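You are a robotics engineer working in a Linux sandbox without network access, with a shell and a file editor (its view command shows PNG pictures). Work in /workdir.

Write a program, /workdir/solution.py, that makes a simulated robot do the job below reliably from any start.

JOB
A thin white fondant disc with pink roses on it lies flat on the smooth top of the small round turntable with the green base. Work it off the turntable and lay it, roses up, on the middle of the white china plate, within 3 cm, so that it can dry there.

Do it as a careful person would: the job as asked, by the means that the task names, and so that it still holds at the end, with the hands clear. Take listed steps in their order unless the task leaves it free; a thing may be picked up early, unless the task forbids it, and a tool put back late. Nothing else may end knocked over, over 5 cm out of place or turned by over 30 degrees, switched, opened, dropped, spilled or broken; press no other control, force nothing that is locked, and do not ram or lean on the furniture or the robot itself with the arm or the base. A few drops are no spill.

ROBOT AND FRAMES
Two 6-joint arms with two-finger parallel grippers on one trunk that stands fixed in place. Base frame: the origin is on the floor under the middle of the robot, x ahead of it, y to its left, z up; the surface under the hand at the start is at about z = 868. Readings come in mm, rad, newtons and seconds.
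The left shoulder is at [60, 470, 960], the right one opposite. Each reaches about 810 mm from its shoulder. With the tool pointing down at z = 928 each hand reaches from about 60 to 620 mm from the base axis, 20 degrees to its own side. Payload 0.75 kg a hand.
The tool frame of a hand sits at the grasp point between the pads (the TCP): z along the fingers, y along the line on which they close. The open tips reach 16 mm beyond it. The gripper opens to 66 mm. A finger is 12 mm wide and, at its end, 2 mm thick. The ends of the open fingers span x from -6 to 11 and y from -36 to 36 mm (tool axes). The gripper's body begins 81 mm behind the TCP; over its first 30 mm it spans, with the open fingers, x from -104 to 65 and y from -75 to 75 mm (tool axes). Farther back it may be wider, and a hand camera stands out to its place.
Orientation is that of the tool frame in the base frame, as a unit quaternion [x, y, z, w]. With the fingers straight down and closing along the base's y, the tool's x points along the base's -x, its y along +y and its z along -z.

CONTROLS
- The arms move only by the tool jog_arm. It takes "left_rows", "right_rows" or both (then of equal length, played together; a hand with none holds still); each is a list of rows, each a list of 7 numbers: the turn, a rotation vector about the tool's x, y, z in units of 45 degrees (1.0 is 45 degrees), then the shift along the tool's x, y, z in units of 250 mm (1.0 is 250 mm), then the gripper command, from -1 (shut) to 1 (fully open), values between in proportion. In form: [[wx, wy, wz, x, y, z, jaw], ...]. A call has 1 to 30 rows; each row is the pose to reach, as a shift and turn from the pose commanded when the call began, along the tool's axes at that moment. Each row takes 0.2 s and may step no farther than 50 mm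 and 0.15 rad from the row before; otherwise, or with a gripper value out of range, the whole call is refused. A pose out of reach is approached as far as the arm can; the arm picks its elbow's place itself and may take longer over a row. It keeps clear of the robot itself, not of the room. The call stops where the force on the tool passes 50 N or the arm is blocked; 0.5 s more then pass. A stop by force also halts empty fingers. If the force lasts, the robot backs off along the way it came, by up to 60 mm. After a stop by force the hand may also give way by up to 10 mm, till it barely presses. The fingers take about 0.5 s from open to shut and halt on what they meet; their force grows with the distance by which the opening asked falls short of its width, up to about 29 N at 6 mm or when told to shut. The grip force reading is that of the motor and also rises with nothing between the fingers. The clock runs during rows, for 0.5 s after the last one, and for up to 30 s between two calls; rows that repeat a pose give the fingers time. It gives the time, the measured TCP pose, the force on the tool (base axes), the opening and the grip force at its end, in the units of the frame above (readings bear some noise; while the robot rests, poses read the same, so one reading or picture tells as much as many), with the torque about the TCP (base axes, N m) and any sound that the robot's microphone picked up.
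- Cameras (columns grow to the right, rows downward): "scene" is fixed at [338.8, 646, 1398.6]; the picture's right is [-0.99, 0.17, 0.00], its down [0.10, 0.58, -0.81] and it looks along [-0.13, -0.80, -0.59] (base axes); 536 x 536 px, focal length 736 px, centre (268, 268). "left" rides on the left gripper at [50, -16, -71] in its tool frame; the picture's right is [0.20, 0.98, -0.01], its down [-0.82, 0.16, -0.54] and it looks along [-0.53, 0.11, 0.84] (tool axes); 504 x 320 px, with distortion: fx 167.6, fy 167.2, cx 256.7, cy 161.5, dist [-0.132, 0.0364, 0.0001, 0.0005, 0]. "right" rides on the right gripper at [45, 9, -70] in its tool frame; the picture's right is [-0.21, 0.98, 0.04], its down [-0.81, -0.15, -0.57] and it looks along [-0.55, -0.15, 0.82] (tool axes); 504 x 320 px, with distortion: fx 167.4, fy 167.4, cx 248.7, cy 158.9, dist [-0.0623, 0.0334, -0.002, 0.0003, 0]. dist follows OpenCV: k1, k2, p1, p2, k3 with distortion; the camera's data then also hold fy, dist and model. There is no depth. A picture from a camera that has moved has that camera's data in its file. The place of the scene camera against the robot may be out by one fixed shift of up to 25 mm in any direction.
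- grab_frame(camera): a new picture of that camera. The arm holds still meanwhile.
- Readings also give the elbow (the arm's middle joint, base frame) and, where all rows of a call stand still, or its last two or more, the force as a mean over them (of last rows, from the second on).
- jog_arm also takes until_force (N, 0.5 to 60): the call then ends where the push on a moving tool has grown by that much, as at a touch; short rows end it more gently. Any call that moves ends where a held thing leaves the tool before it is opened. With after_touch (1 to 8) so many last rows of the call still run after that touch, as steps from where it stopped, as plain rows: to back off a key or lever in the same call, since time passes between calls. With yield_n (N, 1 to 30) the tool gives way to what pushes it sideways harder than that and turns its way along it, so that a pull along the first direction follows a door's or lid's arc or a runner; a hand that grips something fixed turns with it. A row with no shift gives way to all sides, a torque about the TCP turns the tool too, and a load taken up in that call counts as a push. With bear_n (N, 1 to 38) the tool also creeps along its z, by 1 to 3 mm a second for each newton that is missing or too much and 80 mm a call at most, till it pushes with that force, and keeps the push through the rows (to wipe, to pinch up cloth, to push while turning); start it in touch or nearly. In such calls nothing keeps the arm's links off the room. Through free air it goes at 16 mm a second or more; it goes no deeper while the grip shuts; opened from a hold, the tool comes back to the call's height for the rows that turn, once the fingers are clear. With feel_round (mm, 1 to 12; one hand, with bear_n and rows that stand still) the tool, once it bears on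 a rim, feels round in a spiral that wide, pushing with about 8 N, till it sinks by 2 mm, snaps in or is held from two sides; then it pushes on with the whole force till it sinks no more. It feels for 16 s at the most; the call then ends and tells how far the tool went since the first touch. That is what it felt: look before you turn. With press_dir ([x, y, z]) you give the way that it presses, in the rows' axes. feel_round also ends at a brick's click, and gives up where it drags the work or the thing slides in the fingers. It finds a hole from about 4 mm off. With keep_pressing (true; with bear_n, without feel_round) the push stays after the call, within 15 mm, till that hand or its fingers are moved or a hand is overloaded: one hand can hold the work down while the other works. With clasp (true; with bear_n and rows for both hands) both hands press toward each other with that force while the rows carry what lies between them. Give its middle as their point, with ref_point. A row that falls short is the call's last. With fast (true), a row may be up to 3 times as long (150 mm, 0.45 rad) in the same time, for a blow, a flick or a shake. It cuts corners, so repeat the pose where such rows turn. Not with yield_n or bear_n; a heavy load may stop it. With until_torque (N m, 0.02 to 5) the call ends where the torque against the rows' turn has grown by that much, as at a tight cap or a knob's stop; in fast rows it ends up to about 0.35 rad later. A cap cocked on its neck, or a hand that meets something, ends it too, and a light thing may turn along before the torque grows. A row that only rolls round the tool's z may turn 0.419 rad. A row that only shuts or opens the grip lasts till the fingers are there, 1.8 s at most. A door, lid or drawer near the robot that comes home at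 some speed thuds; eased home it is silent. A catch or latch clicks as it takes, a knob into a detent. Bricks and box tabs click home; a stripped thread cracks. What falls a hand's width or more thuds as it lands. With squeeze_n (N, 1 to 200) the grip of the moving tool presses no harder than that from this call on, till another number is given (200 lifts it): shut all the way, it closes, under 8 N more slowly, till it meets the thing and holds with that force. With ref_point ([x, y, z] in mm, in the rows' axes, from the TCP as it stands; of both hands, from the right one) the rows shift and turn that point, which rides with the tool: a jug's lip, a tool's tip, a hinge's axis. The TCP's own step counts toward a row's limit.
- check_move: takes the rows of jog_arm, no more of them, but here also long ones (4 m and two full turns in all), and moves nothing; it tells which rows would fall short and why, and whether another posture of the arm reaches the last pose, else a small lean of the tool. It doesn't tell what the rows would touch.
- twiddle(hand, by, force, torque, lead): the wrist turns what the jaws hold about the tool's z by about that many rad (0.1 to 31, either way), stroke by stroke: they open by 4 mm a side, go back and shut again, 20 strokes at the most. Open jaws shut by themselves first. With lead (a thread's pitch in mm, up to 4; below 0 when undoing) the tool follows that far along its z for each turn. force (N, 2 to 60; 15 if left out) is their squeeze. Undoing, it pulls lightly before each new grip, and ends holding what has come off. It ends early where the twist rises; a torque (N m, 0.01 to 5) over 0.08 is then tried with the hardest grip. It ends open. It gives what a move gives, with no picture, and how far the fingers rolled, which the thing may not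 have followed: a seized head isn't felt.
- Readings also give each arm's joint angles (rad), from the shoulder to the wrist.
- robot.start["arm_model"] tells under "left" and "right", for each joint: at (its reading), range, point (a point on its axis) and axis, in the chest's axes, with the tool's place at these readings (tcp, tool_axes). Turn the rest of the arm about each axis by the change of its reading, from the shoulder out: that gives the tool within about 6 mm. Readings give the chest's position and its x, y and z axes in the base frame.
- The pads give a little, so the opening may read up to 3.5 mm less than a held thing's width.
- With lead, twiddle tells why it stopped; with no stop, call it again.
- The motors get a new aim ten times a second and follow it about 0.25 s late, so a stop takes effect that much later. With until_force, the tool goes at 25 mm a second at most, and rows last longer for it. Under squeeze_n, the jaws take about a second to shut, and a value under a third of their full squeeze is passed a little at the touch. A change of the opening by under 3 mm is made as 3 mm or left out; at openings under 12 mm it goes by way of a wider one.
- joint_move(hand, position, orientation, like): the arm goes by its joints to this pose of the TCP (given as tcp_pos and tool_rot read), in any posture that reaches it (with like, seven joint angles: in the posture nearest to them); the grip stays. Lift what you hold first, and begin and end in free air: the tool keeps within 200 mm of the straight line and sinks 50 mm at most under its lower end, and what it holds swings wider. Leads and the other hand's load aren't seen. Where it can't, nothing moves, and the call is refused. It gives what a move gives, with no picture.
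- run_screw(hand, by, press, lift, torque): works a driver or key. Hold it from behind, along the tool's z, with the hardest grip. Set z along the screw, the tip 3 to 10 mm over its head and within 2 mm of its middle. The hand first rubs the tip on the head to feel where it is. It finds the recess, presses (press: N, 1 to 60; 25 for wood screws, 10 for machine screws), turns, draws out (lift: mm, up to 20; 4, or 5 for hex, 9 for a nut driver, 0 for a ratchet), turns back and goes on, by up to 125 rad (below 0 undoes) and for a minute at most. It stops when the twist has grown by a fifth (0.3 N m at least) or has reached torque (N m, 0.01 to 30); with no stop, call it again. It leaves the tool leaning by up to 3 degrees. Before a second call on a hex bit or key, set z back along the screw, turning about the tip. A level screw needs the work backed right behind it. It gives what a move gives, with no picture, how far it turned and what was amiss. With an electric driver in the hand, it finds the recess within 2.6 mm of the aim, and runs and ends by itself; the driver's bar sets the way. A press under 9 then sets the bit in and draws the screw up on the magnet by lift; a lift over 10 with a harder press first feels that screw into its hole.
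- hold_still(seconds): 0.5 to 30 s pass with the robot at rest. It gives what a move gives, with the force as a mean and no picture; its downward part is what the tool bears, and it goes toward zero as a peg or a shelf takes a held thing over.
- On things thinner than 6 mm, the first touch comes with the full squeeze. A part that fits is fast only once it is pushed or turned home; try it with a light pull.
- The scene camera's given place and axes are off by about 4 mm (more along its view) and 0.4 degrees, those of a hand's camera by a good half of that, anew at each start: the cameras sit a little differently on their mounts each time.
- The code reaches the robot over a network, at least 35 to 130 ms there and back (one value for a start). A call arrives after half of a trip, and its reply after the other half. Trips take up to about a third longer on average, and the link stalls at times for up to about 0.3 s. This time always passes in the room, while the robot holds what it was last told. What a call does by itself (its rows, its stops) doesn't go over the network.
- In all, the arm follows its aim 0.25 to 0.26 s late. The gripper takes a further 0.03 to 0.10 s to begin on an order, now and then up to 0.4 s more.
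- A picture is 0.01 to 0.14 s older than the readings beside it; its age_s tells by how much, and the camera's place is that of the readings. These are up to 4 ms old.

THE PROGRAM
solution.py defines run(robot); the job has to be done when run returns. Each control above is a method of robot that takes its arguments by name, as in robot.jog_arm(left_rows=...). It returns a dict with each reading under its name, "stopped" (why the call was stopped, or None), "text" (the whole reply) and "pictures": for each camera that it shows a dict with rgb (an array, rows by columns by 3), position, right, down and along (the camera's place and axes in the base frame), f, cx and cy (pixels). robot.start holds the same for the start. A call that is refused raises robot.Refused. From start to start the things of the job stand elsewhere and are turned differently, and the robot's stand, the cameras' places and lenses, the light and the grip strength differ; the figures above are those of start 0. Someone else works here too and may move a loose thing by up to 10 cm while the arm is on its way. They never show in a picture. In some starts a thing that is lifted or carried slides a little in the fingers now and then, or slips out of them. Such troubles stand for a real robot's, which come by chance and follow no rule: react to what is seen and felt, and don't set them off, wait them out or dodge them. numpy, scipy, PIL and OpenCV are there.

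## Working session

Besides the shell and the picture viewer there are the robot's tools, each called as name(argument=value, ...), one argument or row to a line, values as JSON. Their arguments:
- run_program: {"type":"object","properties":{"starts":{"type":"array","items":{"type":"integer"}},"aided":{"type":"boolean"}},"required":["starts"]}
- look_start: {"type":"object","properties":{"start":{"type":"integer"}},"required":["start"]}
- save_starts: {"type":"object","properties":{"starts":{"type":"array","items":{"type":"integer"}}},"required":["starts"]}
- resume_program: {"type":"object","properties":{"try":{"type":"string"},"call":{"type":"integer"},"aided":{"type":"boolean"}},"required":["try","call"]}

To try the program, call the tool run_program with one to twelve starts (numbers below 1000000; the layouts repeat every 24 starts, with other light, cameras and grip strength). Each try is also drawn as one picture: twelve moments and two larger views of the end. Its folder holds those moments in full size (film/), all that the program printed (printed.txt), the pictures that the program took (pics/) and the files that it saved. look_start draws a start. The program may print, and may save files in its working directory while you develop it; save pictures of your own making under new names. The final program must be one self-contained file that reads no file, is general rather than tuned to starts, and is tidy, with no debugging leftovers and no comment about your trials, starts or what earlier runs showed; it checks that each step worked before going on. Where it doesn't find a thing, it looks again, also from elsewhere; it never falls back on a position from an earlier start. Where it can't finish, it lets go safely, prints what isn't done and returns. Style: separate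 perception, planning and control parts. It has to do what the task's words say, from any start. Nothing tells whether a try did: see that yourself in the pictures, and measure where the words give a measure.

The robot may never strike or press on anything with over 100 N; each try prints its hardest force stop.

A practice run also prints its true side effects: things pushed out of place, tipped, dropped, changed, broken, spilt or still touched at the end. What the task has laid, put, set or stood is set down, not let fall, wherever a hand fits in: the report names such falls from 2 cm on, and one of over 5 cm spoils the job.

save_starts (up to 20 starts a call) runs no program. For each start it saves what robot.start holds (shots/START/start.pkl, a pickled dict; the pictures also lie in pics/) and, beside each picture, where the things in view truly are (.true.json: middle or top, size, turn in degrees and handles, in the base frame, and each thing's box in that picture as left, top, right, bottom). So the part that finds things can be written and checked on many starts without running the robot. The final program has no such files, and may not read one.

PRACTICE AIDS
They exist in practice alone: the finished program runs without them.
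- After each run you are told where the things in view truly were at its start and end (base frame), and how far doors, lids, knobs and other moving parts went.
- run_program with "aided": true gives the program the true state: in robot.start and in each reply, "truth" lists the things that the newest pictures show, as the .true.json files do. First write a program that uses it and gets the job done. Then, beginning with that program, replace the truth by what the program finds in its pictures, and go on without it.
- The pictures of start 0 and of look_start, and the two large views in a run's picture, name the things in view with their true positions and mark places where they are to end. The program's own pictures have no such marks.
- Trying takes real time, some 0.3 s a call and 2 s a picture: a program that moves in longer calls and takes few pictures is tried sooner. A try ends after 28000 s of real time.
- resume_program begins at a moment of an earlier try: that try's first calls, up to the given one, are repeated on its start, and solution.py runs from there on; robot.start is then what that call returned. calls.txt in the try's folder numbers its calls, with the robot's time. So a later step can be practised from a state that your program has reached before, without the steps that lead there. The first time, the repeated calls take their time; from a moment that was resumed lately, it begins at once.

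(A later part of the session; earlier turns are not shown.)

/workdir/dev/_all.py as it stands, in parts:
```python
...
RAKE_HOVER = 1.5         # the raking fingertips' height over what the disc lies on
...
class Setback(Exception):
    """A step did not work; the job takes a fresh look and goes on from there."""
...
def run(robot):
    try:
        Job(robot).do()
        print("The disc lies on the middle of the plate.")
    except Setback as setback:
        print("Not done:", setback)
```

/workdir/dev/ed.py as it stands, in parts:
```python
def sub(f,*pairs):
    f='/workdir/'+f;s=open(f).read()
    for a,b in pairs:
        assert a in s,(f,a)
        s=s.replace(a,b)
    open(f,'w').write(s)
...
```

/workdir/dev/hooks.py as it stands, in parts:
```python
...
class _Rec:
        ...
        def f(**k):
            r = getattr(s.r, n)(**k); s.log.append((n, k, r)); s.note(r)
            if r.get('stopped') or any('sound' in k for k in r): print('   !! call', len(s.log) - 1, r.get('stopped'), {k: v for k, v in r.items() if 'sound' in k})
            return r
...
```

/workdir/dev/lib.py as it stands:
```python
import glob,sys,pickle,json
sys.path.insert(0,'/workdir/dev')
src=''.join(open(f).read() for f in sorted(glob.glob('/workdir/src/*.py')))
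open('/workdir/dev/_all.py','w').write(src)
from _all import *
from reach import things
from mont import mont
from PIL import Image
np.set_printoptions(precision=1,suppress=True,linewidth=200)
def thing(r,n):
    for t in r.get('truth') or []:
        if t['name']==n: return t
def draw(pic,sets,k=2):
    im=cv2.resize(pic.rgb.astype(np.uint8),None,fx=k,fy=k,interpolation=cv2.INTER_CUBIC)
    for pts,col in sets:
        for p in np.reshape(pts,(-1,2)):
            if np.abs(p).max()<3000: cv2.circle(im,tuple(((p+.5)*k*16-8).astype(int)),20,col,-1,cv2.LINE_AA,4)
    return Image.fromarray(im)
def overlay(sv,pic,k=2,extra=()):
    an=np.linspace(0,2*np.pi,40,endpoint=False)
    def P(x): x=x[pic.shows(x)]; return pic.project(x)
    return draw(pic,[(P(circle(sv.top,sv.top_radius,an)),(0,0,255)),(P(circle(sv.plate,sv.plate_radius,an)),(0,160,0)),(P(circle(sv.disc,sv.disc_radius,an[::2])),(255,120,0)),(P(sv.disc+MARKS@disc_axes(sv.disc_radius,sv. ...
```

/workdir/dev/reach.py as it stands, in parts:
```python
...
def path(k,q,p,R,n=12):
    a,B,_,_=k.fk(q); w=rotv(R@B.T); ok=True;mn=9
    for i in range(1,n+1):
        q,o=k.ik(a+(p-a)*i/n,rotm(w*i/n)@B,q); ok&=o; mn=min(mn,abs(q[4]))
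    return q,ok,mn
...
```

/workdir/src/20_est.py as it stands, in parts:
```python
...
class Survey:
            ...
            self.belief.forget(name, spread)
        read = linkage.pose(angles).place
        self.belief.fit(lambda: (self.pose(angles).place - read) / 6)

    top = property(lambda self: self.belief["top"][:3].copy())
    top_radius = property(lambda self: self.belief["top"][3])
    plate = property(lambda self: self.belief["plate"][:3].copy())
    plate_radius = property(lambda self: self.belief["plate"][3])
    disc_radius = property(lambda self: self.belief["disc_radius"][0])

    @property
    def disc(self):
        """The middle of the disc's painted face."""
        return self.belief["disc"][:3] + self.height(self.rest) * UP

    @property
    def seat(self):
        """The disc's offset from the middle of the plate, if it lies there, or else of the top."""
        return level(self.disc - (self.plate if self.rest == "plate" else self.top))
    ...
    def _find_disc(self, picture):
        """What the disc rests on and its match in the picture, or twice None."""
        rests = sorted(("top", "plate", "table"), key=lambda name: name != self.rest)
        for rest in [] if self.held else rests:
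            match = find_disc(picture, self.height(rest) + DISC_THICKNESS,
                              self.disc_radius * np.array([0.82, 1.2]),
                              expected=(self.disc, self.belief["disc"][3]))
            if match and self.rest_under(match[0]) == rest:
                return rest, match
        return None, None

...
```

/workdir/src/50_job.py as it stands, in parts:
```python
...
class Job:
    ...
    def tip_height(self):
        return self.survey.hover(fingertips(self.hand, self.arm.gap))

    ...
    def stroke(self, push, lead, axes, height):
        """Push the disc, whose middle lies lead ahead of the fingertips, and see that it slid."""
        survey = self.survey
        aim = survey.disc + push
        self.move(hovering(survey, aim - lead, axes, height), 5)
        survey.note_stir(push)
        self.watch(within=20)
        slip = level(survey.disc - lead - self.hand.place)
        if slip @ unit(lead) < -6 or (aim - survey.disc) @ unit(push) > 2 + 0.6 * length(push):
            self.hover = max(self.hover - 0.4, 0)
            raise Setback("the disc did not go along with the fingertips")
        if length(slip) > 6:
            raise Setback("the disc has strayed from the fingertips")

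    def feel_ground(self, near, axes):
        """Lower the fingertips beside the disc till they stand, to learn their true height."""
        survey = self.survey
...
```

run_program(
  starts=[312,313,314,315,316,317,318,319,320,321,322,323],
)

```text
start 312: the program ran to its end; ended at 86 s after 84 calls; force stops 0; side effects: none; picture: runs/025_start312/film.png
truly, at the start (base frame, mm): pink rose topper middle [360.0, -76.0, 917.0], turned -70.0 degrees; side plate middle [335.0, 161.0, 878.0], turned 1.0 degrees; turntable plate middle [398.0, -83.0, 909.0], turned to 0.0 degrees (shut 0.0, open 360.0); icing turntable middle [398.0, -83.0, 885.0], turned -89.0 degrees; part-painted topper middle [584.0, 205.0, 870.0], turned -86.0 degrees; washing-up liquid middle [440.0, 533.0, 981.0], turned -157.0 degrees; green liner brush middle [615.0, -203.0, 872.0], turned -176.0 degrees; purple paintbrush middle [642.0, 73.0, 872.0], turned -56.0 degrees; orange wash brush middle [622.0, -251.0, 872.0], turned -180.0 degrees; paint palette middle [708.0, 314.0, 875.0], turned -92.0 degrees; plain topper middle [705.0, 91.0, 870.0], turned -47.0 degrees
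truly, at the end (base frame, mm): pink rose topper middle [336.0, 161.0, 876.0], turned -16.0 degrees; side plate middle [335.0, 161.0, 878.0], turned 1.0 degrees; turntable plate middle [398.0, -83.0, 909.0], turned to 4.4 degrees (shut 0.0, open 360.0); icing turntable middle [398.0, -83.0, 885.0], turned -89.0 degrees; part-painted topper middle [584.0, 205.0, 870.0], turned -86.0 degrees; washing-up liquid middle [440.0, 533.0, 981.0], turned -157.0 degrees; purple paintbrush middle [642.0, 73.0, 872.0], turned -56.0 degrees; plain topper middle [705.0, 91.0, 870.0], turned -47.0 degrees; green liner brush middle [615.0, -203.0, 872.0], turned -176.0 degrees
truly, parts that move: turntable plate turns from 0 (shut) to 360 (open) degrees: 0 at the start, 0 to 9.2 on the way, 4.4 at the end
The disc lies on the middle of the plate.

start 313: the program ran to its end; ended at 104 s after 102 calls; force stops 0; side effects: none; picture: runs/025_start313/film.png
truly, at the start (base frame, mm): pink rose topper middle [403.0, -144.0, 930.0], turned -166.0 degrees; side plate middle [322.0, 71.0, 884.0], turned 164.0 degrees; turntable plate middle [364.0, -151.0, 922.0], turned to 0.0 degrees (shut 0.0, open 360.0); icing turntable middle [364.0, -151.0, 895.0], turned -92.0 degrees; green liner brush middle [572.0, -283.0, 879.0], turned -179.0 degrees; part-painted topper middle [563.0, 113.0, 877.0], turned -73.0 degrees; orange wash brush middle [576.0, -332.0, 878.0], turned 177.0 degrees; purple paintbrush middle [616.0, -10.0, 878.0], turned -59.0 degrees; plain topper middle [673.0, 28.0, 877.0], turned -106.0 degrees; gold dust pan middle [704.0, -218.0, 881.0], turned -62.0 degrees
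truly, at the end (base frame, mm): pink rose topper middle [326.0, 70.0, 883.0], turned -160.0 degrees; side plate middle [322.0, 71.0, 884.0], turned 164.0 degrees; turntable plate middle [364.0, -151.0, 922.0], turned to 6.8 degrees (shut 0.0, open 360.0); icing turntable middle [364.0, -151.0, 895.0], turned -92.0 degrees; part-painted topper middle [563.0, 113.0, 877.0], turned -73.0 degrees; purple paintbrush middle [616.0, -10.0, 878.0], turned -59.0 degrees; plain topper middle [673.0, 28.0, 877.0], turned -106.0 degrees
truly, parts that move: turntable plate turns from 0 (shut) to 360 (open) degrees: 0 at the start, 0 to 7 on the way, 6.8 at the end
The disc lies on the middle of the plate.

start 314: the program ran to its end; ended at 125 s after 117 calls; force stops 0; side effects: none; picture: runs/025_start314/film.png
truly, at the start (base frame, mm): pink rose topper middle [437.0, -146.0, 890.0], turned 100.0 degrees; side plate middle [437.0, 140.0, 848.0], turned -73.0 degrees; turntable plate middle [434.0, -100.0, 882.0], turned to 0.0 degrees (shut 0.0, open 360.0); icing turntable middle [434.0, -100.0, 857.0], turned -84.0 degrees; washing-up liquid middle [514.0, -477.0, 948.0], turned 94.0 degrees; part-painted topper middle [614.0, 145.0, 841.0], turned -84.0 degrees; orange wash brush middle [641.0, -231.0, 842.0], turned -175.0 degrees; pink dusting brush middle [650.0, -273.0, 842.0], turned -179.0 degrees
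truly, at the end (base frame, mm): pink rose topper middle [439.0, 142.0, 847.0], turned 126.0 degrees; side plate middle [437.0, 140.0, 848.0], turned -73.0 degrees; turntable plate middle [434.0, -100.0, 882.0], turned to -33.7 degrees (shut 0.0, open 360.0); icing turntable middle [434.0, -100.0, 857.0], turned -84.0 degrees; part-painted topper middle [614.0, 145.0, 841.0], turned -84.0 degrees; purple paintbrush middle [636.0, 53.0, 842.0], turned -51.0 degrees; plain topper middle [675.0, 73.0, 841.0], turned -70.0 degrees; paint palette middle [649.0, 272.0, 846.0], turned -66.0 degrees; pink lid middle [750.0, 84.0, 871.0], turned -60.0 degrees; gel colour pot middle [750.0, 84.0, 856.0], turned -60.0 degrees; gold dust pan middle [702.0, -93.0, 845.0], turned -39.0 degrees; white lid middle [750.0, 157.0, 871.0], turned -130.0 degrees; gel colour pot middle [750.0, 157.0, 856.0], turned -130.0 degrees; blue lid middle [769.0, 241.0, 871.0], turned -78.0 degrees; gel colour pot middle [769.0, 241.0, 856.0], turned -78.0 degrees; green lid middle [808.0, 58.0, 871.0], turned -112.0 degrees
truly, parts that move: turntable plate turns from 0 (shut) to 360 (open) degrees: 0 at the start, -33.7 to 0.8 on the way, -33.7 at the end
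The disc lies on the middle of the plate.

start 315: the program ran to its end; ended at 136 s after 108 calls; force stops 0; side effects: none; picture: runs/025_start315/film.png
truly, at the start (base frame, mm): pink rose topper middle [374.0, -92.0, 811.0], turned -38.0 degrees; side plate middle [334.0, 138.0, 775.0], turned -3.0 degrees; turntable plate middle [383.0, -69.0, 804.0], turned to -0.0 degrees (shut 0.0, open 360.0); icing turntable middle [383.0, -69.0, 783.0], turned -94.0 degrees; part-painted topper middle [571.0, 167.0, 768.0], turned -124.0 degrees; purple paintbrush middle [609.0, 49.0, 770.0], turned -60.0 degrees; green liner brush middle [565.0, -191.0, 770.0], turned 179.0 degrees; orange wash brush middle [567.0, -233.0, 770.0], turned 175.0 degrees; paint palette middle [656.0, 233.0, 773.0], turned -109.0 degrees; plain topper middle [676.0, 79.0, 768.0], turned -108.0 degrees
truly, at the end (base frame, mm): pink rose topper middle [342.0, 150.0, 774.0], turned -35.0 degrees; side plate middle [334.0, 138.0, 775.0], turned -3.0 degrees; turntable plate middle [383.0, -69.0, 804.0], turned to -0.7 degrees (shut 0.0, open 360.0); icing turntable middle [383.0, -69.0, 783.0], turned -94.0 degrees; part-painted topper middle [571.0, 167.0, 768.0], turned -124.0 degrees; purple paintbrush middle [609.0, 49.0, 770.0], turned -60.0 degrees; plain topper middle [676.0, 79.0, 768.0], turned -108.0 degrees; paint palette middle [656.0, 233.0, 773.0], turned -109.0 degrees; green liner brush middle [565.0, -191.0, 770.0], turned 179.0 degrees; orange wash brush middle [567.0, -233.0, 770.0], turned 175.0 degrees; gold dust pan middle [696.0, -34.0, 773.0], turned -41.0 degrees
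truly, parts that move: turntable plate turns from 0 (shut) to 360 (open) degrees: -0 at the start, -0.7 to 3 on the way, -0.7 at the end
Setback: the disc is not where it was expected
The disc lies on the middle of the plate.

start 316: the program ran to its end; ended at 101 s after 87 calls; force stops 0; side effects: none; picture: runs/025_start316/film.png
truly, at the start (base frame, mm): pink rose topper middle [403.0, -96.0, 1011.0], turned -86.0 degrees; side plate middle [384.0, 175.0, 965.0], turned -31.0 degrees; turntable plate middle [421.0, -76.0, 1003.0], turned to -0.0 degrees (shut 0.0, open 360.0); icing turntable middle [421.0, -76.0, 975.0], turned -93.0 degrees; green liner brush middle [629.0, -213.0, 958.0], turned 180.0 degrees; washing-up liquid middle [537.0, 432.0, 1078.0], turned 56.0 degrees; part-painted topper middle [642.0, 190.0, 956.0], turned -110.0 degrees; orange wash brush middle [632.0, -261.0, 958.0], turned 176.0 degrees; purple paintbrush middle [676.0, 61.0, 958.0], turned -60.0 degrees
truly, at the end (base frame, mm): pink rose topper middle [385.0, 176.0, 963.0], turned -49.0 degrees; side plate middle [384.0, 175.0, 965.0], turned -31.0 degrees; turntable plate middle [421.0, -76.0, 1003.0], turned to -16.5 degrees (shut 0.0, open 360.0); icing turntable middle [421.0, -76.0, 975.0], turned -93.0 degrees; part-painted topper middle [642.0, 190.0, 956.0], turned -110.0 degrees; purple paintbrush middle [676.0, 61.0, 958.0], turned -60.0 degrees; washing-up liquid middle [537.0, 432.0, 1078.0], turned 56.0 degrees; plain topper middle [755.0, 119.0, 956.0], turned -124.0 degrees; green liner brush middle [629.0, -213.0, 958.0], turned 180.0 degrees
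truly, parts that move: turntable plate turns from 0 (shut) to 360 (open) degrees: -0 at the start, -16.5 to 1 on the way, -16.5 at the end
The disc lies on the middle of the plate.

start 317: the program ran to its end; ended at 120 s after 108 calls; force stops 0; side effects: none; picture: runs/025_start317/film.png
truly, at the start (base frame, mm): pink rose topper middle [525.0, -65.0, 979.0], turned -157.0 degrees; side plate middle [480.0, 136.0, 934.0], turned 107.0 degrees; turntable plate middle [504.0, -92.0, 971.0], turned to 0.0 degrees (shut 0.0, open 360.0); icing turntable middle [504.0, -92.0, 943.0], turned -94.0 degrees; cupcake middle [649.0, -603.0, 955.0]; washing-up liquid middle [655.0, 256.0, 1043.0], turned -82.0 degrees; cupcake middle [649.0, -510.0, 955.0]
truly, at the end (base frame, mm): pink rose topper middle [483.0, 137.0, 932.0], turned -115.0 degrees; side plate middle [480.0, 136.0, 934.0], turned 107.0 degrees; turntable plate middle [504.0, -92.0, 971.0], turned to 3.1 degrees (shut 0.0, open 360.0); icing turntable middle [504.0, -92.0, 943.0], turned -94.0 degrees; washing-up liquid middle [655.0, 256.0, 1043.0], turned -82.0 degrees; part-painted topper middle [728.0, 157.0, 925.0], turned -78.0 degrees; purple paintbrush middle [751.0, 39.0, 927.0], turned -60.0 degrees; plain topper middle [808.0, 92.0, 925.0], turned -139.0 degrees; green liner brush middle [704.0, -224.0, 927.0], turned 179.0 degrees; paint palette middle [825.0, 256.0, 931.0], turned -84.0 degrees; orange wash brush middle [707.0, -271.0, 927.0], turned 175.0 degrees; gold dust pan middle [858.0, -61.0, 930.0], turned -46.0 degrees
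truly, parts that move: turntable plate turns from 0 (shut) to 360 (open) degrees: 0 at the start, 0 to 3.1 on the way, 3.1 at the end
Setback: the disc is not where it was expected
The disc lies on the middle of the plate.

start 318: the program ran to its end; ended at 86 s after 87 calls; force stops 0; side effects: none; picture: runs/025_start318/film.png
truly, at the start (base frame, mm): pink rose topper middle [396.0, -127.0, 987.0], turned 166.0 degrees; side plate middle [385.0, 96.0, 942.0], turned 93.0 degrees; turntable plate middle [417.0, -146.0, 979.0], turned to 0.0 degrees (shut 0.0, open 360.0); icing turntable middle [417.0, -146.0, 951.0], turned -91.0 degrees; green liner brush middle [623.0, -270.0, 935.0], turned -178.0 degrees; part-painted topper middle [619.0, 110.0, 933.0], turned -103.0 degrees; orange wash brush middle [628.0, -317.0, 935.0], turned 178.0 degrees; washing-up liquid middle [598.0, 324.0, 1053.0], turned 116.0 degrees; pink dusting brush middle [634.0, -365.0, 935.0], turned 174.0 degrees; purple paintbrush middle [659.0, -3.0, 935.0], turned -58.0 degrees
truly, at the end (base frame, mm): pink rose topper middle [384.0, 95.0, 940.0], turned -163.0 degrees; side plate middle [385.0, 96.0, 942.0], turned 93.0 degrees; turntable plate middle [413.0, -148.0, 979.0], turned to 5.0 degrees (shut 0.0, open 360.0); icing turntable middle [413.0, -148.0, 951.0], turned -91.0 degrees; part-painted topper middle [619.0, 110.0, 933.0], turned -103.0 degrees; purple paintbrush middle [659.0, -3.0, 935.0], turned -58.0 degrees; washing-up liquid middle [598.0, 324.0, 1053.0], turned 116.0 degrees; plain topper middle [729.0, 34.0, 933.0], turned -84.0 degrees; green liner brush middle [623.0, -270.0, 935.0], turned -178.0 degrees
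truly, parts that move: turntable plate turns from 0 (shut) to 360 (open) degrees: 0 at the start, -0.1 to 5 on the way, 5 at the end
The disc lies on the middle of the plate.

start 319: the program ran to its end; ended at 117 s after 117 calls; force stops 0; side effects: none; picture: runs/025_start319/film.png
truly, at the start (base frame, mm): pink rose topper middle [423.0, -139.0, 904.0], turned -149.0 degrees; side plate middle [410.0, 112.0, 862.0], turned 110.0 degrees; turntable plate middle [409.0, -160.0, 896.0], turned to 0.0 degrees (shut 0.0, open 360.0); icing turntable middle [409.0, -160.0, 871.0], turned -89.0 degrees; washing-up liquid middle [548.0, -419.0, 963.0], turned 113.0 degrees; green liner brush middle [602.0, -265.0, 856.0], turned -176.0 degrees; orange wash brush middle [608.0, -307.0, 856.0], turned -180.0 degrees; pink dusting brush middle [615.0, -350.0, 855.0], turned 176.0 degrees; purple paintbrush middle [624.0, -21.0, 855.0], turned -55.0 degrees; part-painted topper middle [638.0, 52.0, 854.0], turned -39.0 degrees; gold dust pan middle [683.0, -140.0, 858.0], turned -112.0 degrees; fondant lump middle [579.0, 394.0, 862.0]; paint palette middle [689.0, 174.0, 859.0], turned -89.0 degrees; plain topper middle [696.0, -36.0, 854.0], turned -118.0 degrees; cupcake middle [574.0, -529.0, 881.0]
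truly, at the end (base frame, mm): pink rose topper middle [413.0, 111.0, 860.0], turned -132.0 degrees; side plate middle [410.0, 112.0, 862.0], turned 110.0 degrees; turntable plate middle [409.0, -160.0, 896.0], turned to 0.1 degrees (shut 0.0, open 360.0); icing turntable middle [409.0, -160.0, 871.0], turned -89.0 degrees; part-painted topper middle [638.0, 52.0, 854.0], turned -39.0 degrees; purple paintbrush middle [624.0, -21.0, 855.0], turned -55.0 degrees; paint palette middle [689.0, 174.0, 859.0], turned -89.0 degrees; plain topper middle [696.0, -36.0, 854.0], turned -118.0 degrees; pink lid middle [732.0, 40.0, 885.0], turned -121.0 degrees; gel colour pot middle [732.0, 40.0, 870.0], turned -121.0 degrees; gold dust pan middle [683.0, -140.0, 858.0], turned -112.0 degrees; fondant lump middle [579.0, 394.0, 862.0]; green liner brush middle [602.0, -265.0, 856.0], turned -176.0 degrees; stick dish middle [692.0, 335.0, 856.0], turned -37.0 degrees
truly, parts that move: turntable plate turns from 0 (shut) to 360 (open) degrees: 0 at the start, 0 to 5.2 on the way, 0.1 at the end
The disc lies on the middle of the plate.

start 320: the program ran to its end; ended at 125 s after 116 calls; force stops 0; side effects: none; picture: runs/025_start320/film.png
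truly, at the start (base frame, mm): pink rose topper middle [429.0, 368.0, 1016.0], turned -71.0 degrees; side plate middle [456.0, 674.0, 972.0], turned -73.0 degrees; turntable plate middle [444.0, 349.0, 1008.0], turned to 0.0 degrees (shut 0.0, open 360.0); icing turntable middle [444.0, 349.0, 981.0], turned -87.0 degrees; washing-up liquid middle [622.0, 392.0, 1086.0], turned -28.0 degrees; green liner brush middle [663.0, 238.0, 965.0], turned -174.0 degrees; purple paintbrush middle [679.0, 512.0, 965.0], turned -53.0 degrees; part-painted topper middle [630.0, 635.0, 963.0], turned -60.0 degrees; orange wash brush middle [671.0, 191.0, 965.0], turned -178.0 degrees
truly, at the end (base frame, mm): pink rose topper middle [461.0, 674.0, 970.0], turned -73.0 degrees; side plate middle [456.0, 674.0, 972.0], turned -73.0 degrees; part-painted topper middle [630.0, 635.0, 963.0], turned -60.0 degrees; turntable plate middle [444.0, 349.0, 1008.0], turned to 0.2 degrees (shut 0.0, open 360.0); icing turntable middle [444.0, 349.0, 981.0], turned -87.0 degrees; purple paintbrush middle [679.0, 512.0, 965.0], turned -53.0 degrees; washing-up liquid middle [622.0, 392.0, 1086.0], turned -28.0 degrees; fondant lump middle [614.0, 973.0, 972.0]; paint palette middle [773.0, 704.0, 969.0], turned -62.0 degrees; plain topper middle [751.0, 535.0, 963.0], turned -51.0 degrees
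truly, parts that move: turntable plate turns from 0 (shut) to 360 (open) degrees: 0 at the start, -0.2 to 0.5 on the way, 0.2 at the end
The disc lies on the middle of the plate.

start 321: the program ran to its end; ended at 111 s after 102 calls; force stops 0; side effects: none; picture: runs/025_start321/film.png
truly, at the start (base frame, mm): pink rose topper middle [367.0, -111.0, 918.0], turned -61.0 degrees; side plate middle [414.0, 166.0, 879.0], turned 19.0 degrees; turntable plate middle [382.0, -81.0, 911.0], turned to 0.0 degrees (shut 0.0, open 360.0); icing turntable middle [382.0, -81.0, 887.0], turned -93.0 degrees; green liner brush middle [590.0, -217.0, 873.0], turned 180.0 degrees; orange wash brush middle [593.0, -266.0, 873.0], turned 176.0 degrees; part-painted topper middle [620.0, 172.0, 871.0], turned -82.0 degrees; pink dusting brush middle [596.0, -315.0, 873.0], turned 172.0 degrees; purple paintbrush middle [637.0, 56.0, 873.0], turned -60.0 degrees; washing-up liquid middle [591.0, 399.0, 983.0], turned -75.0 degrees; gold dust pan middle [704.0, -138.0, 875.0], turned -140.0 degrees; plain topper middle [705.0, 111.0, 871.0], turned -78.0 degrees
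truly, at the end (base frame, mm): pink rose topper middle [418.0, 169.0, 877.0], turned -33.0 degrees; side plate middle [414.0, 166.0, 879.0], turned 19.0 degrees; turntable plate middle [382.0, -81.0, 911.0], turned to -0.2 degrees (shut 0.0, open 360.0); icing turntable middle [382.0, -81.0, 887.0], turned -93.0 degrees; part-painted topper middle [620.0, 172.0, 871.0], turned -82.0 degrees; purple paintbrush middle [637.0, 56.0, 873.0], turned -60.0 degrees; plain topper middle [705.0, 111.0, 871.0], turned -78.0 degrees; washing-up liquid middle [591.0, 399.0, 983.0], turned -75.0 degrees; green liner brush middle [590.0, -217.0, 873.0], turned 180.0 degrees; paint palette middle [736.0, 267.0, 876.0], turned -90.0 degrees; gold dust pan middle [704.0, -138.0, 875.0], turned -140.0 degrees; pink lid middle [799.0, 111.0, 903.0], turned -90.0 degrees; gel colour pot middle [799.0, 111.0, 887.0], turned -90.0 degrees
truly, parts that move: turntable plate turns from 0 (shut) to 360 (open) degrees: 0 at the start, -0.2 to 3.9 on the way, -0.2 at the end
Setback: the disc is not where it was expected
The disc lies on the middle of the plate.

start 322: the program ran to its end; ended at 112 s after 104 calls; force stops 0; side effects: none; picture: runs/025_start322/film.png
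truly, at the start (base frame, mm): pink rose topper middle [416.0, 428.0, 1046.0], turned 117.0 degrees; side plate middle [385.0, 667.0, 1002.0], turned -117.0 degrees; turntable plate middle [394.0, 397.0, 1038.0], turned to 0.0 degrees (shut 0.0, open 360.0); icing turntable middle [394.0, 397.0, 1011.0], turned -86.0 degrees; washing-up liquid middle [606.0, 370.0, 1120.0], turned 71.0 degrees; green liner brush middle [616.0, 286.0, 995.0], turned -173.0 degrees; orange wash brush middle [625.0, 238.0, 995.0], turned -177.0 degrees; pink dusting brush middle [634.0, 190.0, 995.0], turned 179.0 degrees
truly, at the end (base frame, mm): pink rose topper middle [387.0, 669.0, 1000.0], turned 103.0 degrees; side plate middle [385.0, 667.0, 1002.0], turned -117.0 degrees; part-painted topper middle [578.0, 683.0, 993.0], turned -100.0 degrees; turntable plate middle [394.0, 397.0, 1038.0], turned to 0.6 degrees (shut 0.0, open 360.0); icing turntable middle [394.0, 397.0, 1011.0], turned -86.0 degrees; purple paintbrush middle [631.0, 563.0, 995.0], turned -53.0 degrees; paint palette middle [660.0, 811.0, 999.0], turned -60.0 degrees; plain topper middle [687.0, 573.0, 993.0], turned -36.0 degrees; washing-up liquid middle [606.0, 370.0, 1120.0], turned 71.0 degrees; fondant lump middle [562.0, 1029.0, 1002.0]
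truly, parts that move: turntable plate turns from 0 (shut) to 360 (open) degrees: 0 at the start, -1.4 to 0.9 on the way, 0.6 at the end
Setback: the disc is not where it was expected
The disc lies on the middle of the plate.

start 323: the program ran to its end; ended at 96 s after 88 calls; force stops 0; side effects: none; picture: runs/025_start323/film.png
truly, at the start (base frame, mm): pink rose topper middle [475.0, -79.0, 823.0], turned 1.0 degrees; side plate middle [427.0, 159.0, 788.0], turned 19.0 degrees; turntable plate middle [501.0, -48.0, 816.0], turned to 0.0 degrees (shut 0.0, open 360.0); icing turntable middle [501.0, -48.0, 795.0], turned -84.0 degrees; washing-up liquid middle [679.0, -50.0, 880.0], turned -121.0 degrees; part-painted topper middle [623.0, 205.0, 781.0], turned -122.0 degrees; green liner brush middle [702.0, -136.0, 782.0], turned -171.0 degrees; orange wash brush middle [712.0, -178.0, 782.0], turned -175.0 degrees; pink dusting brush middle [722.0, -220.0, 783.0], turned -179.0 degrees; purple paintbrush middle [703.0, 109.0, 782.0], turned -50.0 degrees; paint palette middle [729.0, 303.0, 785.0], turned -75.0 degrees; cupcake middle [697.0, -402.0, 808.0]; plain topper middle [760.0, 123.0, 781.0], turned -125.0 degrees
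truly, at the end (base frame, mm): pink rose topper middle [429.0, 161.0, 786.0], turned 26.0 degrees; side plate middle [427.0, 159.0, 788.0], turned 19.0 degrees; turntable plate middle [501.0, -48.0, 816.0], turned to -12.1 degrees (shut 0.0, open 360.0); icing turntable middle [501.0, -48.0, 795.0], turned -84.0 degrees; part-painted topper middle [623.0, 205.0, 781.0], turned -122.0 degrees; washing-up liquid middle [679.0, -50.0, 880.0], turned -121.0 degrees; purple paintbrush middle [703.0, 109.0, 782.0], turned -50.0 degrees; plain topper middle [760.0, 123.0, 781.0], turned -125.0 degrees; green liner brush middle [702.0, -136.0, 782.0], turned -171.0 degrees; paint palette middle [729.0, 303.0, 785.0], turned -75.0 degrees; orange wash brush middle [712.0, -178.0, 782.0], turned -175.0 degrees; gold dust pan middle [808.0, 41.0, 784.0], turned -81.0 degrees; pink lid middle [821.0, 201.0, 809.0], turned -71.0 degrees
truly, parts that move: turntable plate turns from 0 (shut) to 360 (open) degrees: 0 at the start, -12.1 to 1.2 on the way, -12.1 at the end
The disc lies on the middle of the plate.
```

```bash
cd /workdir && sed -n 1,75p runs/025_start314/out.txt | cut -c1-135; cd dev; OMP_NUM_THREADS=1 python3 replay.py 025_start314 0 90 | grep -E "^[0-9]+ [rl]" | awk '{for(i=1;i<=NF;i++) if($i ~ /^yaw/) printf "%s:%s ", $1,$i}'
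```

```text
  4 look find_disc      dpt top d [  3.1 -47.1] oh3.8 tip206.6 corr [  6.6  15.6 -42.8] | m10 (68 42 0) | m5 (32 26 0) 
  5 move k_around/reach [  1.9 -47.1 106.5] err [0.1 0.4 1.1] gap 66.0
  7 look r>/look_around dpt top d [  2.9 -47.1] oh3.7 tip108.0 corr [-6.6  3.3  1.5] | m10 (34 23 0) | m10 (12 30 39) 
  8 move k_around/reach [ 12.  -47.1  57.5] err [ 0.4 -0.4 -1.4] gap 66.0
 10 look r>/look_around dt  top d [  2.7 -46.9] oh3.7 tip54.0 corr [-0.5 -0.7 -1.1] | (48 11 0) | m10 (0 25 40) 
    plan_grasp {'raked': False} (2.14, (0, 27, -1, 1))
    plan_raking {} (array([-0.6,  9.8, -2.1]), array([ 0.1, -2.1, -9.8]))
    plan_raking {} (array([-0.6,  9.8, -2.1]), array([ 0.1, -2.1, -9.8]))
 11 grip 28.603853882953988 -> 29.0 0.1
 12 move ke/feel_ground [ 0.9 -5.1 25. ] err [-0.7  0.3  0.3] gap 29.0
 14 look ke/feel_ground dt  top d [  2.9 -46.9] oh3.6 tip23.1 corr [-0.3 -0.8 -1.1] | m10 (34 24 0) | m8 (0 26 54) 
 15 move ke/feel_ground [ 0.8 -5.2  9. ] err [ 0.4 -0.1 -1.2] gap 29.0
 17 look ke/feel_ground dt  top d [  3. -47.] oh3.7 tip7.2 corr [-0.   0.5  0.4] | (38 23 0) (0 23 0) m10 (38 23 0) | m7 (0 26 56) 
 20 look ke/feel_ground dt  top d [  3.  -47.1] oh3.7 tip0.4 corr [-0.  -0.2 -0.2] | m10 (40 23 0) | m7 (0 20 56) 
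 23 look ke/feel_ground dt  top d [  2.9 -47.1] oh3.7 tip0.3 corr [-0.1 -0.  -0.1] | m10 (41 23 0) | m7 (0 22 55) 
 24 move l_ground/shift [ 1.1 -5.4 21.1] err [0.3 0.4 2.9] gap 29.0
 25 move ng_to_rim/rake [  5.4 -89.5  23. ] err [-0.3 -0.3 -0.9] gap 29.0
 27 look rake/watch     dt  top d [  2.8 -47. ] oh3.7 tip22.3 corr [ 1.2 -0.1  1.2] | (58 12 0) | m5 (0 12 0) 
 28 move ng_to_rim/rake [  5.3 -89.6  10. ] err [ 0.2 -1.1  1.9] gap 29.0
 30 look rake/watch     dt  top d [  2.8 -47. ] oh3.8 tip10.5 corr [ 0.  -0.2 -0.4] | (59 12 0) | m6 (0 12 0) 
 31 move ng_to_rim/rake [  5.3 -89.6   2.5] err [ 0.4 -0.3  0.3] gap 29.0
 33 look rake/watch     dt  top d [  2.9 -47.2] oh4.0 tip1.5 corr [-0.2 -0.3 -0.4] | (60 14 0) | m6 (0 13 0) 
 34 move rake/stroke    [  4.5 -78.8   2.5] err [ 0.8 -1.   0.8] gap 29.0
 36 look stroke/watch   dt  top d [  4.2 -45.9] oh2.8 tip2.3 corr [1.1 0.3 0.2] | (58 10 0) | m8 (0 16 8) 
 37 move rake/stroke    [  3.8 -66.6   1.9] err [ 1.1 -0.4  0.3] gap 29.0
 39 look stroke/watch   dt  top d [  3.7 -33.2] oh-9.8 tip1.4 corr [0.4 0.2 0.3] | (52 11 0) | m8 (0 26 10) 
 40 move rake/stroke    [  3.1 -53.9   2.1] err [-0.1 -0.5  0.7] gap 29.0
 42 look stroke/watch   dt  top d [  1.5 -20.3] oh-22.8 tip1.8 corr [0.  0.4 0.1] | (49 8 0) | m8 (0 29 13) 
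 43 move rake/stroke    [  2.3 -40.9   2. ] err [-0.1 -1.1 -0.3] gap 29.0
 45 look stroke/watch   dt  top d [ 0.3 -7.6] oh-35.4 tip0.8 corr [-0.4  0.8  0.2] | (49 11 0) | m8 (0 30 19) 
 46 move rake/stroke    [  1.9 -33.6   2.6] err [ 0.1 -0.7  0.1] gap 29.0
 48 look stroke/watch   dt  top d [-0.1 -0.1] oh-42.9 tip1.6 corr [-0.4  0.3  0.1] | (44 12 0) | m8 (0 32 38) 
 49 move rake/shift     [  2.  -40.    6.8] err [-0.2 -1.2 -1.3] gap 29.0
 50 move rake/shift     [  1.9 -41.2  60.5] err [ 1.  -0.2 -0.9] gap 29.0
    plan_raking {} (array([-9.8,  0. , -2.1]), array([ 2.1, -0. , -9.8]))
 51 grip 28.721481129760466 -> 29.0 0.1
 52 move ng_to_rim/rake [42.7 -0.2 23. ] err [1.7 0.5 0.6] gap 29.0
 54 look rake/watch     dt  top d [-1.8 -0.5] oh-41.2 tip22.3 corr [-1.5  1.  -0.2] | (39 28 0) (39 0 0) (39 28 0) | m6 (0 30 45) 
 55 move ng_to_rim/rake [41.  -0.5 10. ] err [-0.2 -1.  -0.4] gap 29.0
 57 look rake/watch     dt  top d [-1.9 -0.6] oh-41.1 tip8.9 corr [-0.  -0.3  0.3] | (46 26 0) (46 10 0) (46 26 0) | m6 (0 28 45) 
 58 move ng_to_rim/rake [40.9 -0.7  2.5] err [-0.2 -0.2 -0.3] gap 29.0
 60 look rake/watch     dt  top d [-2.1 -0.6] oh-40.9 tip1.0 corr [ 0.  -0.2 -0.1] | (48 25 0) (48 0 0) (48 25 0) | m6 (0 25 34) 
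 61 move rake/stroke    [29.7 -0.2  2.5] err [ 0.5 -0.9 -0.5] gap 29.0
 63 look stroke/watch   dt  top d [-4.8 -0.9] oh-38.2 tip0.6 corr [-0.1 -0.1 -0.3] | (46 27 0) | m9 (0 30 31) 
 64 move rake/stroke    [16.  -0.1  3.1] err [-1.  -0.7 -1. ] gap 29.0
 66 look stroke/watch   dt  top d [-18.6  -2. ] oh-24.3 tip0.9 corr [ 0.5 -0.7 -0.3] | (43 27 0) | m9 (0 33 33) 
 67 move rake/stroke    [ 2.2 -0.1  3.4] err [-1.   0.1 -1. ] gap 29.0
 69 look stroke/watch   dt  top d [-32.4   0.4] oh-10.7 tip1.0 corr [ 0.8 -0.2 -0.3] | (49 26 0) | m9 (0 33 33) 
 70 move rake/stroke    [-11.6  -0.1   3.4] err [ 0.5 -0.3 -0.8] gap 29.0
 72 look stroke/watch   dpt top d [-45.  -1.] oh1.9 tip1.5 corr [ 0.1 -0.2 -0.1] | (47 17 0) | m9 (10 34 30) 
 73 move rake/stroke    [-24.2  -0.1   3.1] err [ 0.3 -0.3 -0.2] gap 29.0
 75 look stroke/watch   dpt top d [-57.7  -1. ] oh14.6 tip1.9 corr [ 0.2 -0.1  0. ] | (52 17 0) | m9 (8 31 25) 
 76 move rake/stroke    [-29.1  -0.1   2.7] err [-0.3  0.1 -0.7] gap 29.0
 78 look stroke/watch   dt  top d [-63.4  -0.6] oh20.3 tip1.1 corr [-0.   0.1  0.1] | (55 16 0) | m9 (0 28 16) 
 79 move rake/shift     [-23.4   0.1   6.1] err [-0.8 -0.2  0.5] gap 29.0
 80 move rake/shift     [-24.2  -0.1  61.6] err [ 0.8 -0.7 -1.6] gap 29.0
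 82 look take/watch     dpt top d [-63.7  -0.6] oh20.6 tip58.6 corr [-0.4  0.6 -0.3] | m8 (44 23 0) | m5 (16 41 64) 
    plan_grasp {'raked': True, 'tried': []} (1.12, (1, 27, -1, 1))
 83 move take/reach     [-90.4  -0.9  96.8] err [-1.6  0.8 -1.1] gap 29.0
 84 grip 34.0 -> 34.0 0.0
 86 look take/watch     dpt top d [-63.7  -0.7] oh20.6 tip79.9 corr [0.6 0.3 0. ] | m10 (69 30 0) | m10 (22 20 30) 
 87 move take           [-101.4   -1.    46.8] err [ 0.2 -0.5  0.5] gap 34.0
 89 look take           dpt top d [-63.8  -0.6] oh20.6 tip31.1 corr [ 0.1 -0.8 -0.1] | m10 (69 30 0) | m6 (45 33 39) 
 90 move take           [-101.4   -1.     7.8] err [-0.3  0.4 -0. ] gap 34.0
 92 look take           dpt top d [-63.8  -0.7] oh20.6 tip-7.9 corr [ 0.2 -0.3  0.3] | m10 (69 29 0) | m5 (46 25 9) 
 93 move take           [-75.4  -0.8   1.8] err [-0.5 -1.4 -0.1] gap 34.0
 95 look take           dpt top d [-63.9  -0.6] oh20.7 tip-14.2 corr [0.1 0.1 0.1] | m7 (69 29 0) | m5 (43 29 27) 
 96 move take           [-75.3  -0.7  26.5] err [ 0.8 -0.7 -1.1] gap 34.0
 97 grip 0 -> 3.3 7.2
 98 move take           [-75.3  -0.7  44.5] err [-0. -1. -2.] gap 3.3
100 look lay            t   top d [-63.9  -0.6] oh20.7 tip39.8 corr [ 0.3  0.8 -0.3] | (69 27 0) | (0 14 23) 
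    plan_laying {} (0.95, (46, 52, -1, 1))
101 move lay            [ -3.6 233.8  52.3] err [-0.4 -0.1 -0.9] gap 3.3
103 look lay            p   top d [-64.   -0.5] oh20.7 tip46.3 corr [-2.8  0.9 -3. ] | (51 28 0) | (15 0 0) 
    plan_laying {} (0.97, (46, 52, -1, 1))
4:yaw99 7:yaw99 10:yaw99 14:yaw99 17:yaw99 20:yaw99 23:yaw99 27:yaw99 30:yaw99 33:yaw99 36:yaw99 39:yaw98 42:yaw98 45:yaw98 48:yaw98 54:yaw98 57:yaw98 60:yaw98 63:yaw90 66:yaw86 69:yaw82 72:yaw83 75:yaw83 78:yaw83 82:yaw83 86:yaw83 89:yaw83 
```

```bash
cd /workdir/dev && ls ../runs/025_start314 | grep -v ov_ ; cat > t_yaw.py <<'E'
import subprocess,glob,re,sys
from multiprocessing import Pool
def one(run):
    n=run.split('/')[-1]
    try: o=subprocess.run(['python3','replay.py',n,'0','150'],capture_output=True,text=True).stdout
    except Exception: return n
    Y={int(m.group(1)):int(m.group(2)) for m in re.finditer(r'^(\d+) [rl] .*yaw(-?\d+)',o,re.M)}
    out=n[:3]+n[9:]+': ';last=None
    for l in open(run+'/out.txt'):
        if l.startswith('Setback') and 'along' in l: out+='RODE '
        if ' look ' not in l: continue
        i=int(l.split()[0]);tip=float(re.search(r'tip(-?[\d.]+)',l).group(1))
        if 'rake/watch' in l and tip<5: out+='| %.1f '%tip
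        if 'stroke' in l and i in Y and last in Y: out+='%.1f(%+d) '%(tip,Y[i]-Y[last])
        last=i
    return out
if __name__=='__main__':
    with Pool(8) as p:
        for o in p.imap(one,sorted(glob.glob('/workdir/runs/%s_start*'%sys.argv[1]))): print(o,flush=True)
E
nproc; OMP_NUM_THREADS=1 timeout 570 python3 t_yaw.py '02[2345]'
```

```text
calls.txt
film
film.png
log.pkl
out.txt
pics
printed.txt
solution.py
2
022120: | 3.0 
022123: | 1.3 2.6(+0) 2.3(-1) 1.3(+0) 1.5(+0) 
022128: | 0.6 1.1(+0) 2.0(-4) 2.5(-1) 0.5(+0) 0.4(+0) 2.6(-1) 1.5(+0) 2.4(+0) 
022130: | 0.7 1.9(+1) 2.2(+1) 2.2(+0) 1.6(+1) 1.3(+0) 2.0(+1) 1.4(+1) 1.3(+0) 2.7(+0) 
022131: 
022133: | 2.0 2.6(+0) 2.8(+0) 4.1(+0) 3.8(+0) 3.6(+0) RODE | 0.4 0.4(+10) | 1.2 2.3(-2) -0.0(-1) 
022134: | 2.9 -0.0(+3) 2.2(+0) 1.7(+0) 1.1(+0) 1.2(+0) 2.2(+0) 2.4(+0) 
022136: | 0.3 0.5(+0) 1.1(+0) 1.2(+0) 2.5(+0) | 1.4 1.0(+0) 1.8(-1) 2.9(-1) 1.4(+0) 1.4(-1) 2.0(-1) 1.4(+0) 
022137: | 0.6 1.6(+0) 2.2(-1) 1.4(+0) 2.1(-1) 2.2(+0) 2.2(-1) 1.5(+0) 1.1(+0) 
022140: | 2.9 2.6(-1) 1.3(+0) 0.7(+0) 2.8(+0) 1.2(+0) 
022143: | 2.4 2.5(+0) 2.4(-1) 1.2(+0) | 1.9 1.8(+0) 0.7(+0) 2.7(+0) 0.7(+0) 1.9(+0) 1.6(+0) 0.9(+0) 
022234: | 1.1 0.7(+0) 2.2(+0) 1.5(+0) 1.9(-1) 1.4(+1) 0.7(+0) 
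023108: | 0.5 0.7(+2) 1.0(-1) 1.3(+0) 2.1(+0) 1.4(+0) 1.4(+0) 1.9(+0) 
023115: | 3.1 1.3(+0) 0.2(+0) 2.1(-1) 1.5(+0) 1.3(-1) 1.8(+0) 
023131: | 3.0 4.5(+0) 3.9(-4) RODE | 1.2 1.8(+0) 1.3(-3) 0.1(-4) 1.9(+0) 1.7(+0) 
023133: | 1.4 1.3(+0) 1.9(+0) 2.3(-1) 1.4(+0) 1.2(-1) 1.4(+0) 
023137: | 0.3 2.9(+0) 2.6(+0) 0.6(+0) | 3.8 1.1(+0) 1.7(-1) 2.1(+0) 1.6(+0) 1.3(+1) 0.4(+0) 1.7(+0) 
02335: | 0.9 3.6(-3) 0.8(-6) 1.2(+2) 2.9(-2) 
024300: | 2.0 2.6(+0) 1.7(+0) 1.6(+0) 1.9(+0) | -0.1 1.1(+0) 4.8(-2) RODE | 0.7 0.9(+0) 1.7(-1) 1.5(+1) -0.4(-1) 1.9(+1) 0.9(+0) 
024301: | 1.2 1.5(-1) 1.9(+0) 1.1(+1) 2.1(+0) 0.4(+0) 2.2(+0) 
024302: | 0.3 0.7(+0) 1.3(+0) 1.9(-1) 1.4(+0) 1.6(-1) 1.5(+0) 
024303: | 1.5 1.0(+0) 2.3(+1) 1.7(-1) 1.5(+1) | 1.6 1.8(+0) 1.9(+1) 1.1(+0) 1.4(+0) 1.8(+0) 1.9(+0) 
024304: | 1.9 3.0(+0) 1.4(-1) 0.4(+0) 1.8(+0) | 2.1 2.1(+0) 1.4(+0) 1.1(+1) 1.7(+0) 0.8(+0) 1.5(-1) 
024305: | 0.6 1.1(+0) 1.5(+0) 0.8(+0) 1.8(+0) 1.6(+0) 1.7(+0) 
024306: | 1.1 1.0(-2) 1.7(-1) 2.2(+1) 0.2(+0) 1.5(-1) 1.7(+0) 
024307: | 0.8 1.6(+0) 0.7(-1) 2.3(+0) 1.3(+0) 0.8(-1) 0.7(+1) 
024308: | 1.3 2.4(+0) 1.3(+2) 1.1(+0) 2.3(+1) 1.4(+0) 
024309: | 0.6 1.5(+0) 0.7(+0) 0.6(+0) 2.7(+0) 1.3(+0) 1.7(+0) 2.0(+0) 1.3(+0) 1.3(+0) 
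024310: | 0.4 3.1(+1) 2.7(+0) 1.8(+0) | 2.6 2.0(+0) 0.7(+1) 0.7(+0) 1.7(+0) 1.6(+0) 1.9(+0) 
024311: | 2.0 1.2(-1) 0.7(+0) 2.5(+1) 1.8(+1) 1.2(-1) 2.2(+0) 0.8(+0) 
025312: | 2.1 2.0(+0) 0.7(+0) 1.4(-1) 1.7(+0) 
025313: | 1.0 2.6(+0) 2.4(-1) 1.0(+0) 0.9(+1) 2.0(+0) 1.7(+0) 1.1(+0) 2.0(-1) 0.9(+0) 1.5(+0) 
025314: | 1.5 2.3(+0) 1.4(-1) 1.8(+0) 0.8(+0) 1.6(+0) | 1.0 0.6(-8) 0.9(-4) 1.0(-4) 1.5(+1) 1.9(+0) 1.1(+0) 
025315: | 1.8 2.1(+0) 2.2(+0) 0.2(+0) 1.6(+0) 2.2(+1) 1.4(+0) 1.7(+0) 
025316: | 1.5 1.4(-4) 2.1(-1) 2.0(-1) 1.6(+0) 1.0(-1) 
025317: | 2.1 2.2(+0) 1.3(-2) 1.5(+0) 1.5(+0) 0.8(-1) 1.6(+1) 
025318: | -0.3 -0.2(+2) 1.1(-1) 2.3(+0) 1.1(+1) 1.2(+0) 
025319: | 1.7 1.4(+0) 1.7(+1) 1.0(+0) 2.0(+1) | 1.2 1.0(-4) 1.5(+0) 1.2(+0) 1.2(+0) 2.0(-1) 1.4(+0) 
025320: | 2.8 1.5(+0) 1.0(+0) 0.8(+0) | 0.4 1.3(-1) 1.2(+1) 1.3(+0) 1.4(+0) 1.5(+0) 2.0(+0) 0.7(+0) 
025321: | 1.1 0.2(-5) 2.4(+0) 1.6(-1) 1.8(+0) 2.4(-1) 0.7(+0) 
025322: | 1.8 1.7(+0) 0.3(+0) 1.8(-1) 1.6(+1) 0.9(-1) 1.3(+0) 
025323: | 1.3 2.8(-2) 1.2(-4) 1.7(+1) 2.4(-1) 
```

```bash
cd /workdir && grep -n 'belief\["disc"\]\[3\]' src/*.py && python3 - <<'E'
import sys; sys.path.insert(0,'dev')
from ed import *
sub('src/20_est.py',('self.belief["disc"][3]','self.disc_yaw'),
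('''    disc_radius = property(lambda self: self.belief["disc_radius"][0])
''','''    disc_radius = property(lambda self: self.belief["disc_radius"][0])
    disc_yaw = property(lambda self: self.belief["disc"][3])
'''))
sub('src/50_job.py',
('''        """Push the disc, whose middle lies lead ahead of the fingertips, and see that it slid."""
        survey = self.survey
        aim = survey.disc + push
''','''        """Push the disc, whose middle lies lead ahead of the fingertips, and see that it slid.

        They go lower after passing over its edge, and higher after dragging the turntable round.
        """
        survey = self.survey
        aim, yaw = survey.disc + push, survey.disc_yaw
'''),
('''            raise Setback("the disc has strayed from the fingertips")
''','''            raise Setback("the disc has strayed from the fingertips")
        if abs(survey.disc_yaw - yaw) > 0.06 and self.tip_height() < self.hover - 0.3:
            self.hover = min(self.hover, RAKE_HOVER) + 0.5
'''))
E
dev/build.sh dev; awk 'length>100' src/*.py; sed -n '/def rake(self/,/def feel_ground/p' src/50_job.py
```

```text
src/20_est.py:271:                              expected=(self.disc, self.belief["disc"][3]))
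src/20_est.py:285:            change = [*level(middle - self.disc), wrapped(yaw - self.belief["disc"][3])]
src/20_est.py:330:        axes = disc_axes(self.disc_radius, self.belief["disc"][3])
    def rake(self, goal):
        """Slide the disc by its edge to goal(), with two fingertips that clear what it lies on."""
        survey = self.survey
        way, distance = unit(level(goal() - survey.disc)), rake_distance(survey)
        axes = plan_raking(survey, goal(), self.arm.angles)
        if axes is None:
            raise OutOfReach("the disc's far side is out of reach")

        def behind(height):
            return hovering(survey, survey.disc - (distance + RUN_UP) * way, axes, height)

        self.check_seat()
        self.arm.grip(rake_gap(survey))
        if self.felt != survey.rest:
            self.feel_ground(behind(0).place, axes)
        for height, step in ((22, 24), (9, 12), (self.hover, 4)):
            self.move(behind(height), step)
            survey.note_stir()
            self.watch()
        trim = 0.0
        for number in range(15):
            push = plan_stroke(survey, goal(), way, 13 if number else 2)
            if push is None:
                break
            self.stroke(push, distance * way, axes, self.hover + trim)
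            trim = np.clip(0.7 * (self.hover + trim - self.tip_height()), -1.3, 1.3)
        self.shift(-6 * way + 4 * UP, 5)
        self.shift(55 * UP)

    def stroke(self, push, lead, axes, height):
        """Push the disc, whose middle lies lead ahead of the fingertips, and see that it slid.

        They go lower after passing over its edge, and higher after dragging the turntable round.
        """
        survey = self.survey
        aim, yaw = survey.disc + push, survey.disc_yaw
        self.move(hovering(survey, aim - lead, axes, height), 5)
        survey.note_stir(push)
        self.watch(within=20)
        slip = level(survey.disc - lead - self.hand.place)
        if slip @ unit(lead) < -6 or (aim - survey.disc) @ unit(push) > 2 + 0.6 * length(push):
            self.hover = max(self.hover - 0.4, 0)
            raise Setback("the disc did not go along with the fingertips")
        if length(slip) > 6:
            raise Setback("the disc has strayed from the fingertips")
        if abs(survey.disc_yaw - yaw) > 0.06 and self.tip_height() < self.hover - 0.3:
            self.hover = min(self.hover, RAKE_HOVER) + 0.5

    def feel_ground(self, near, axes):
```

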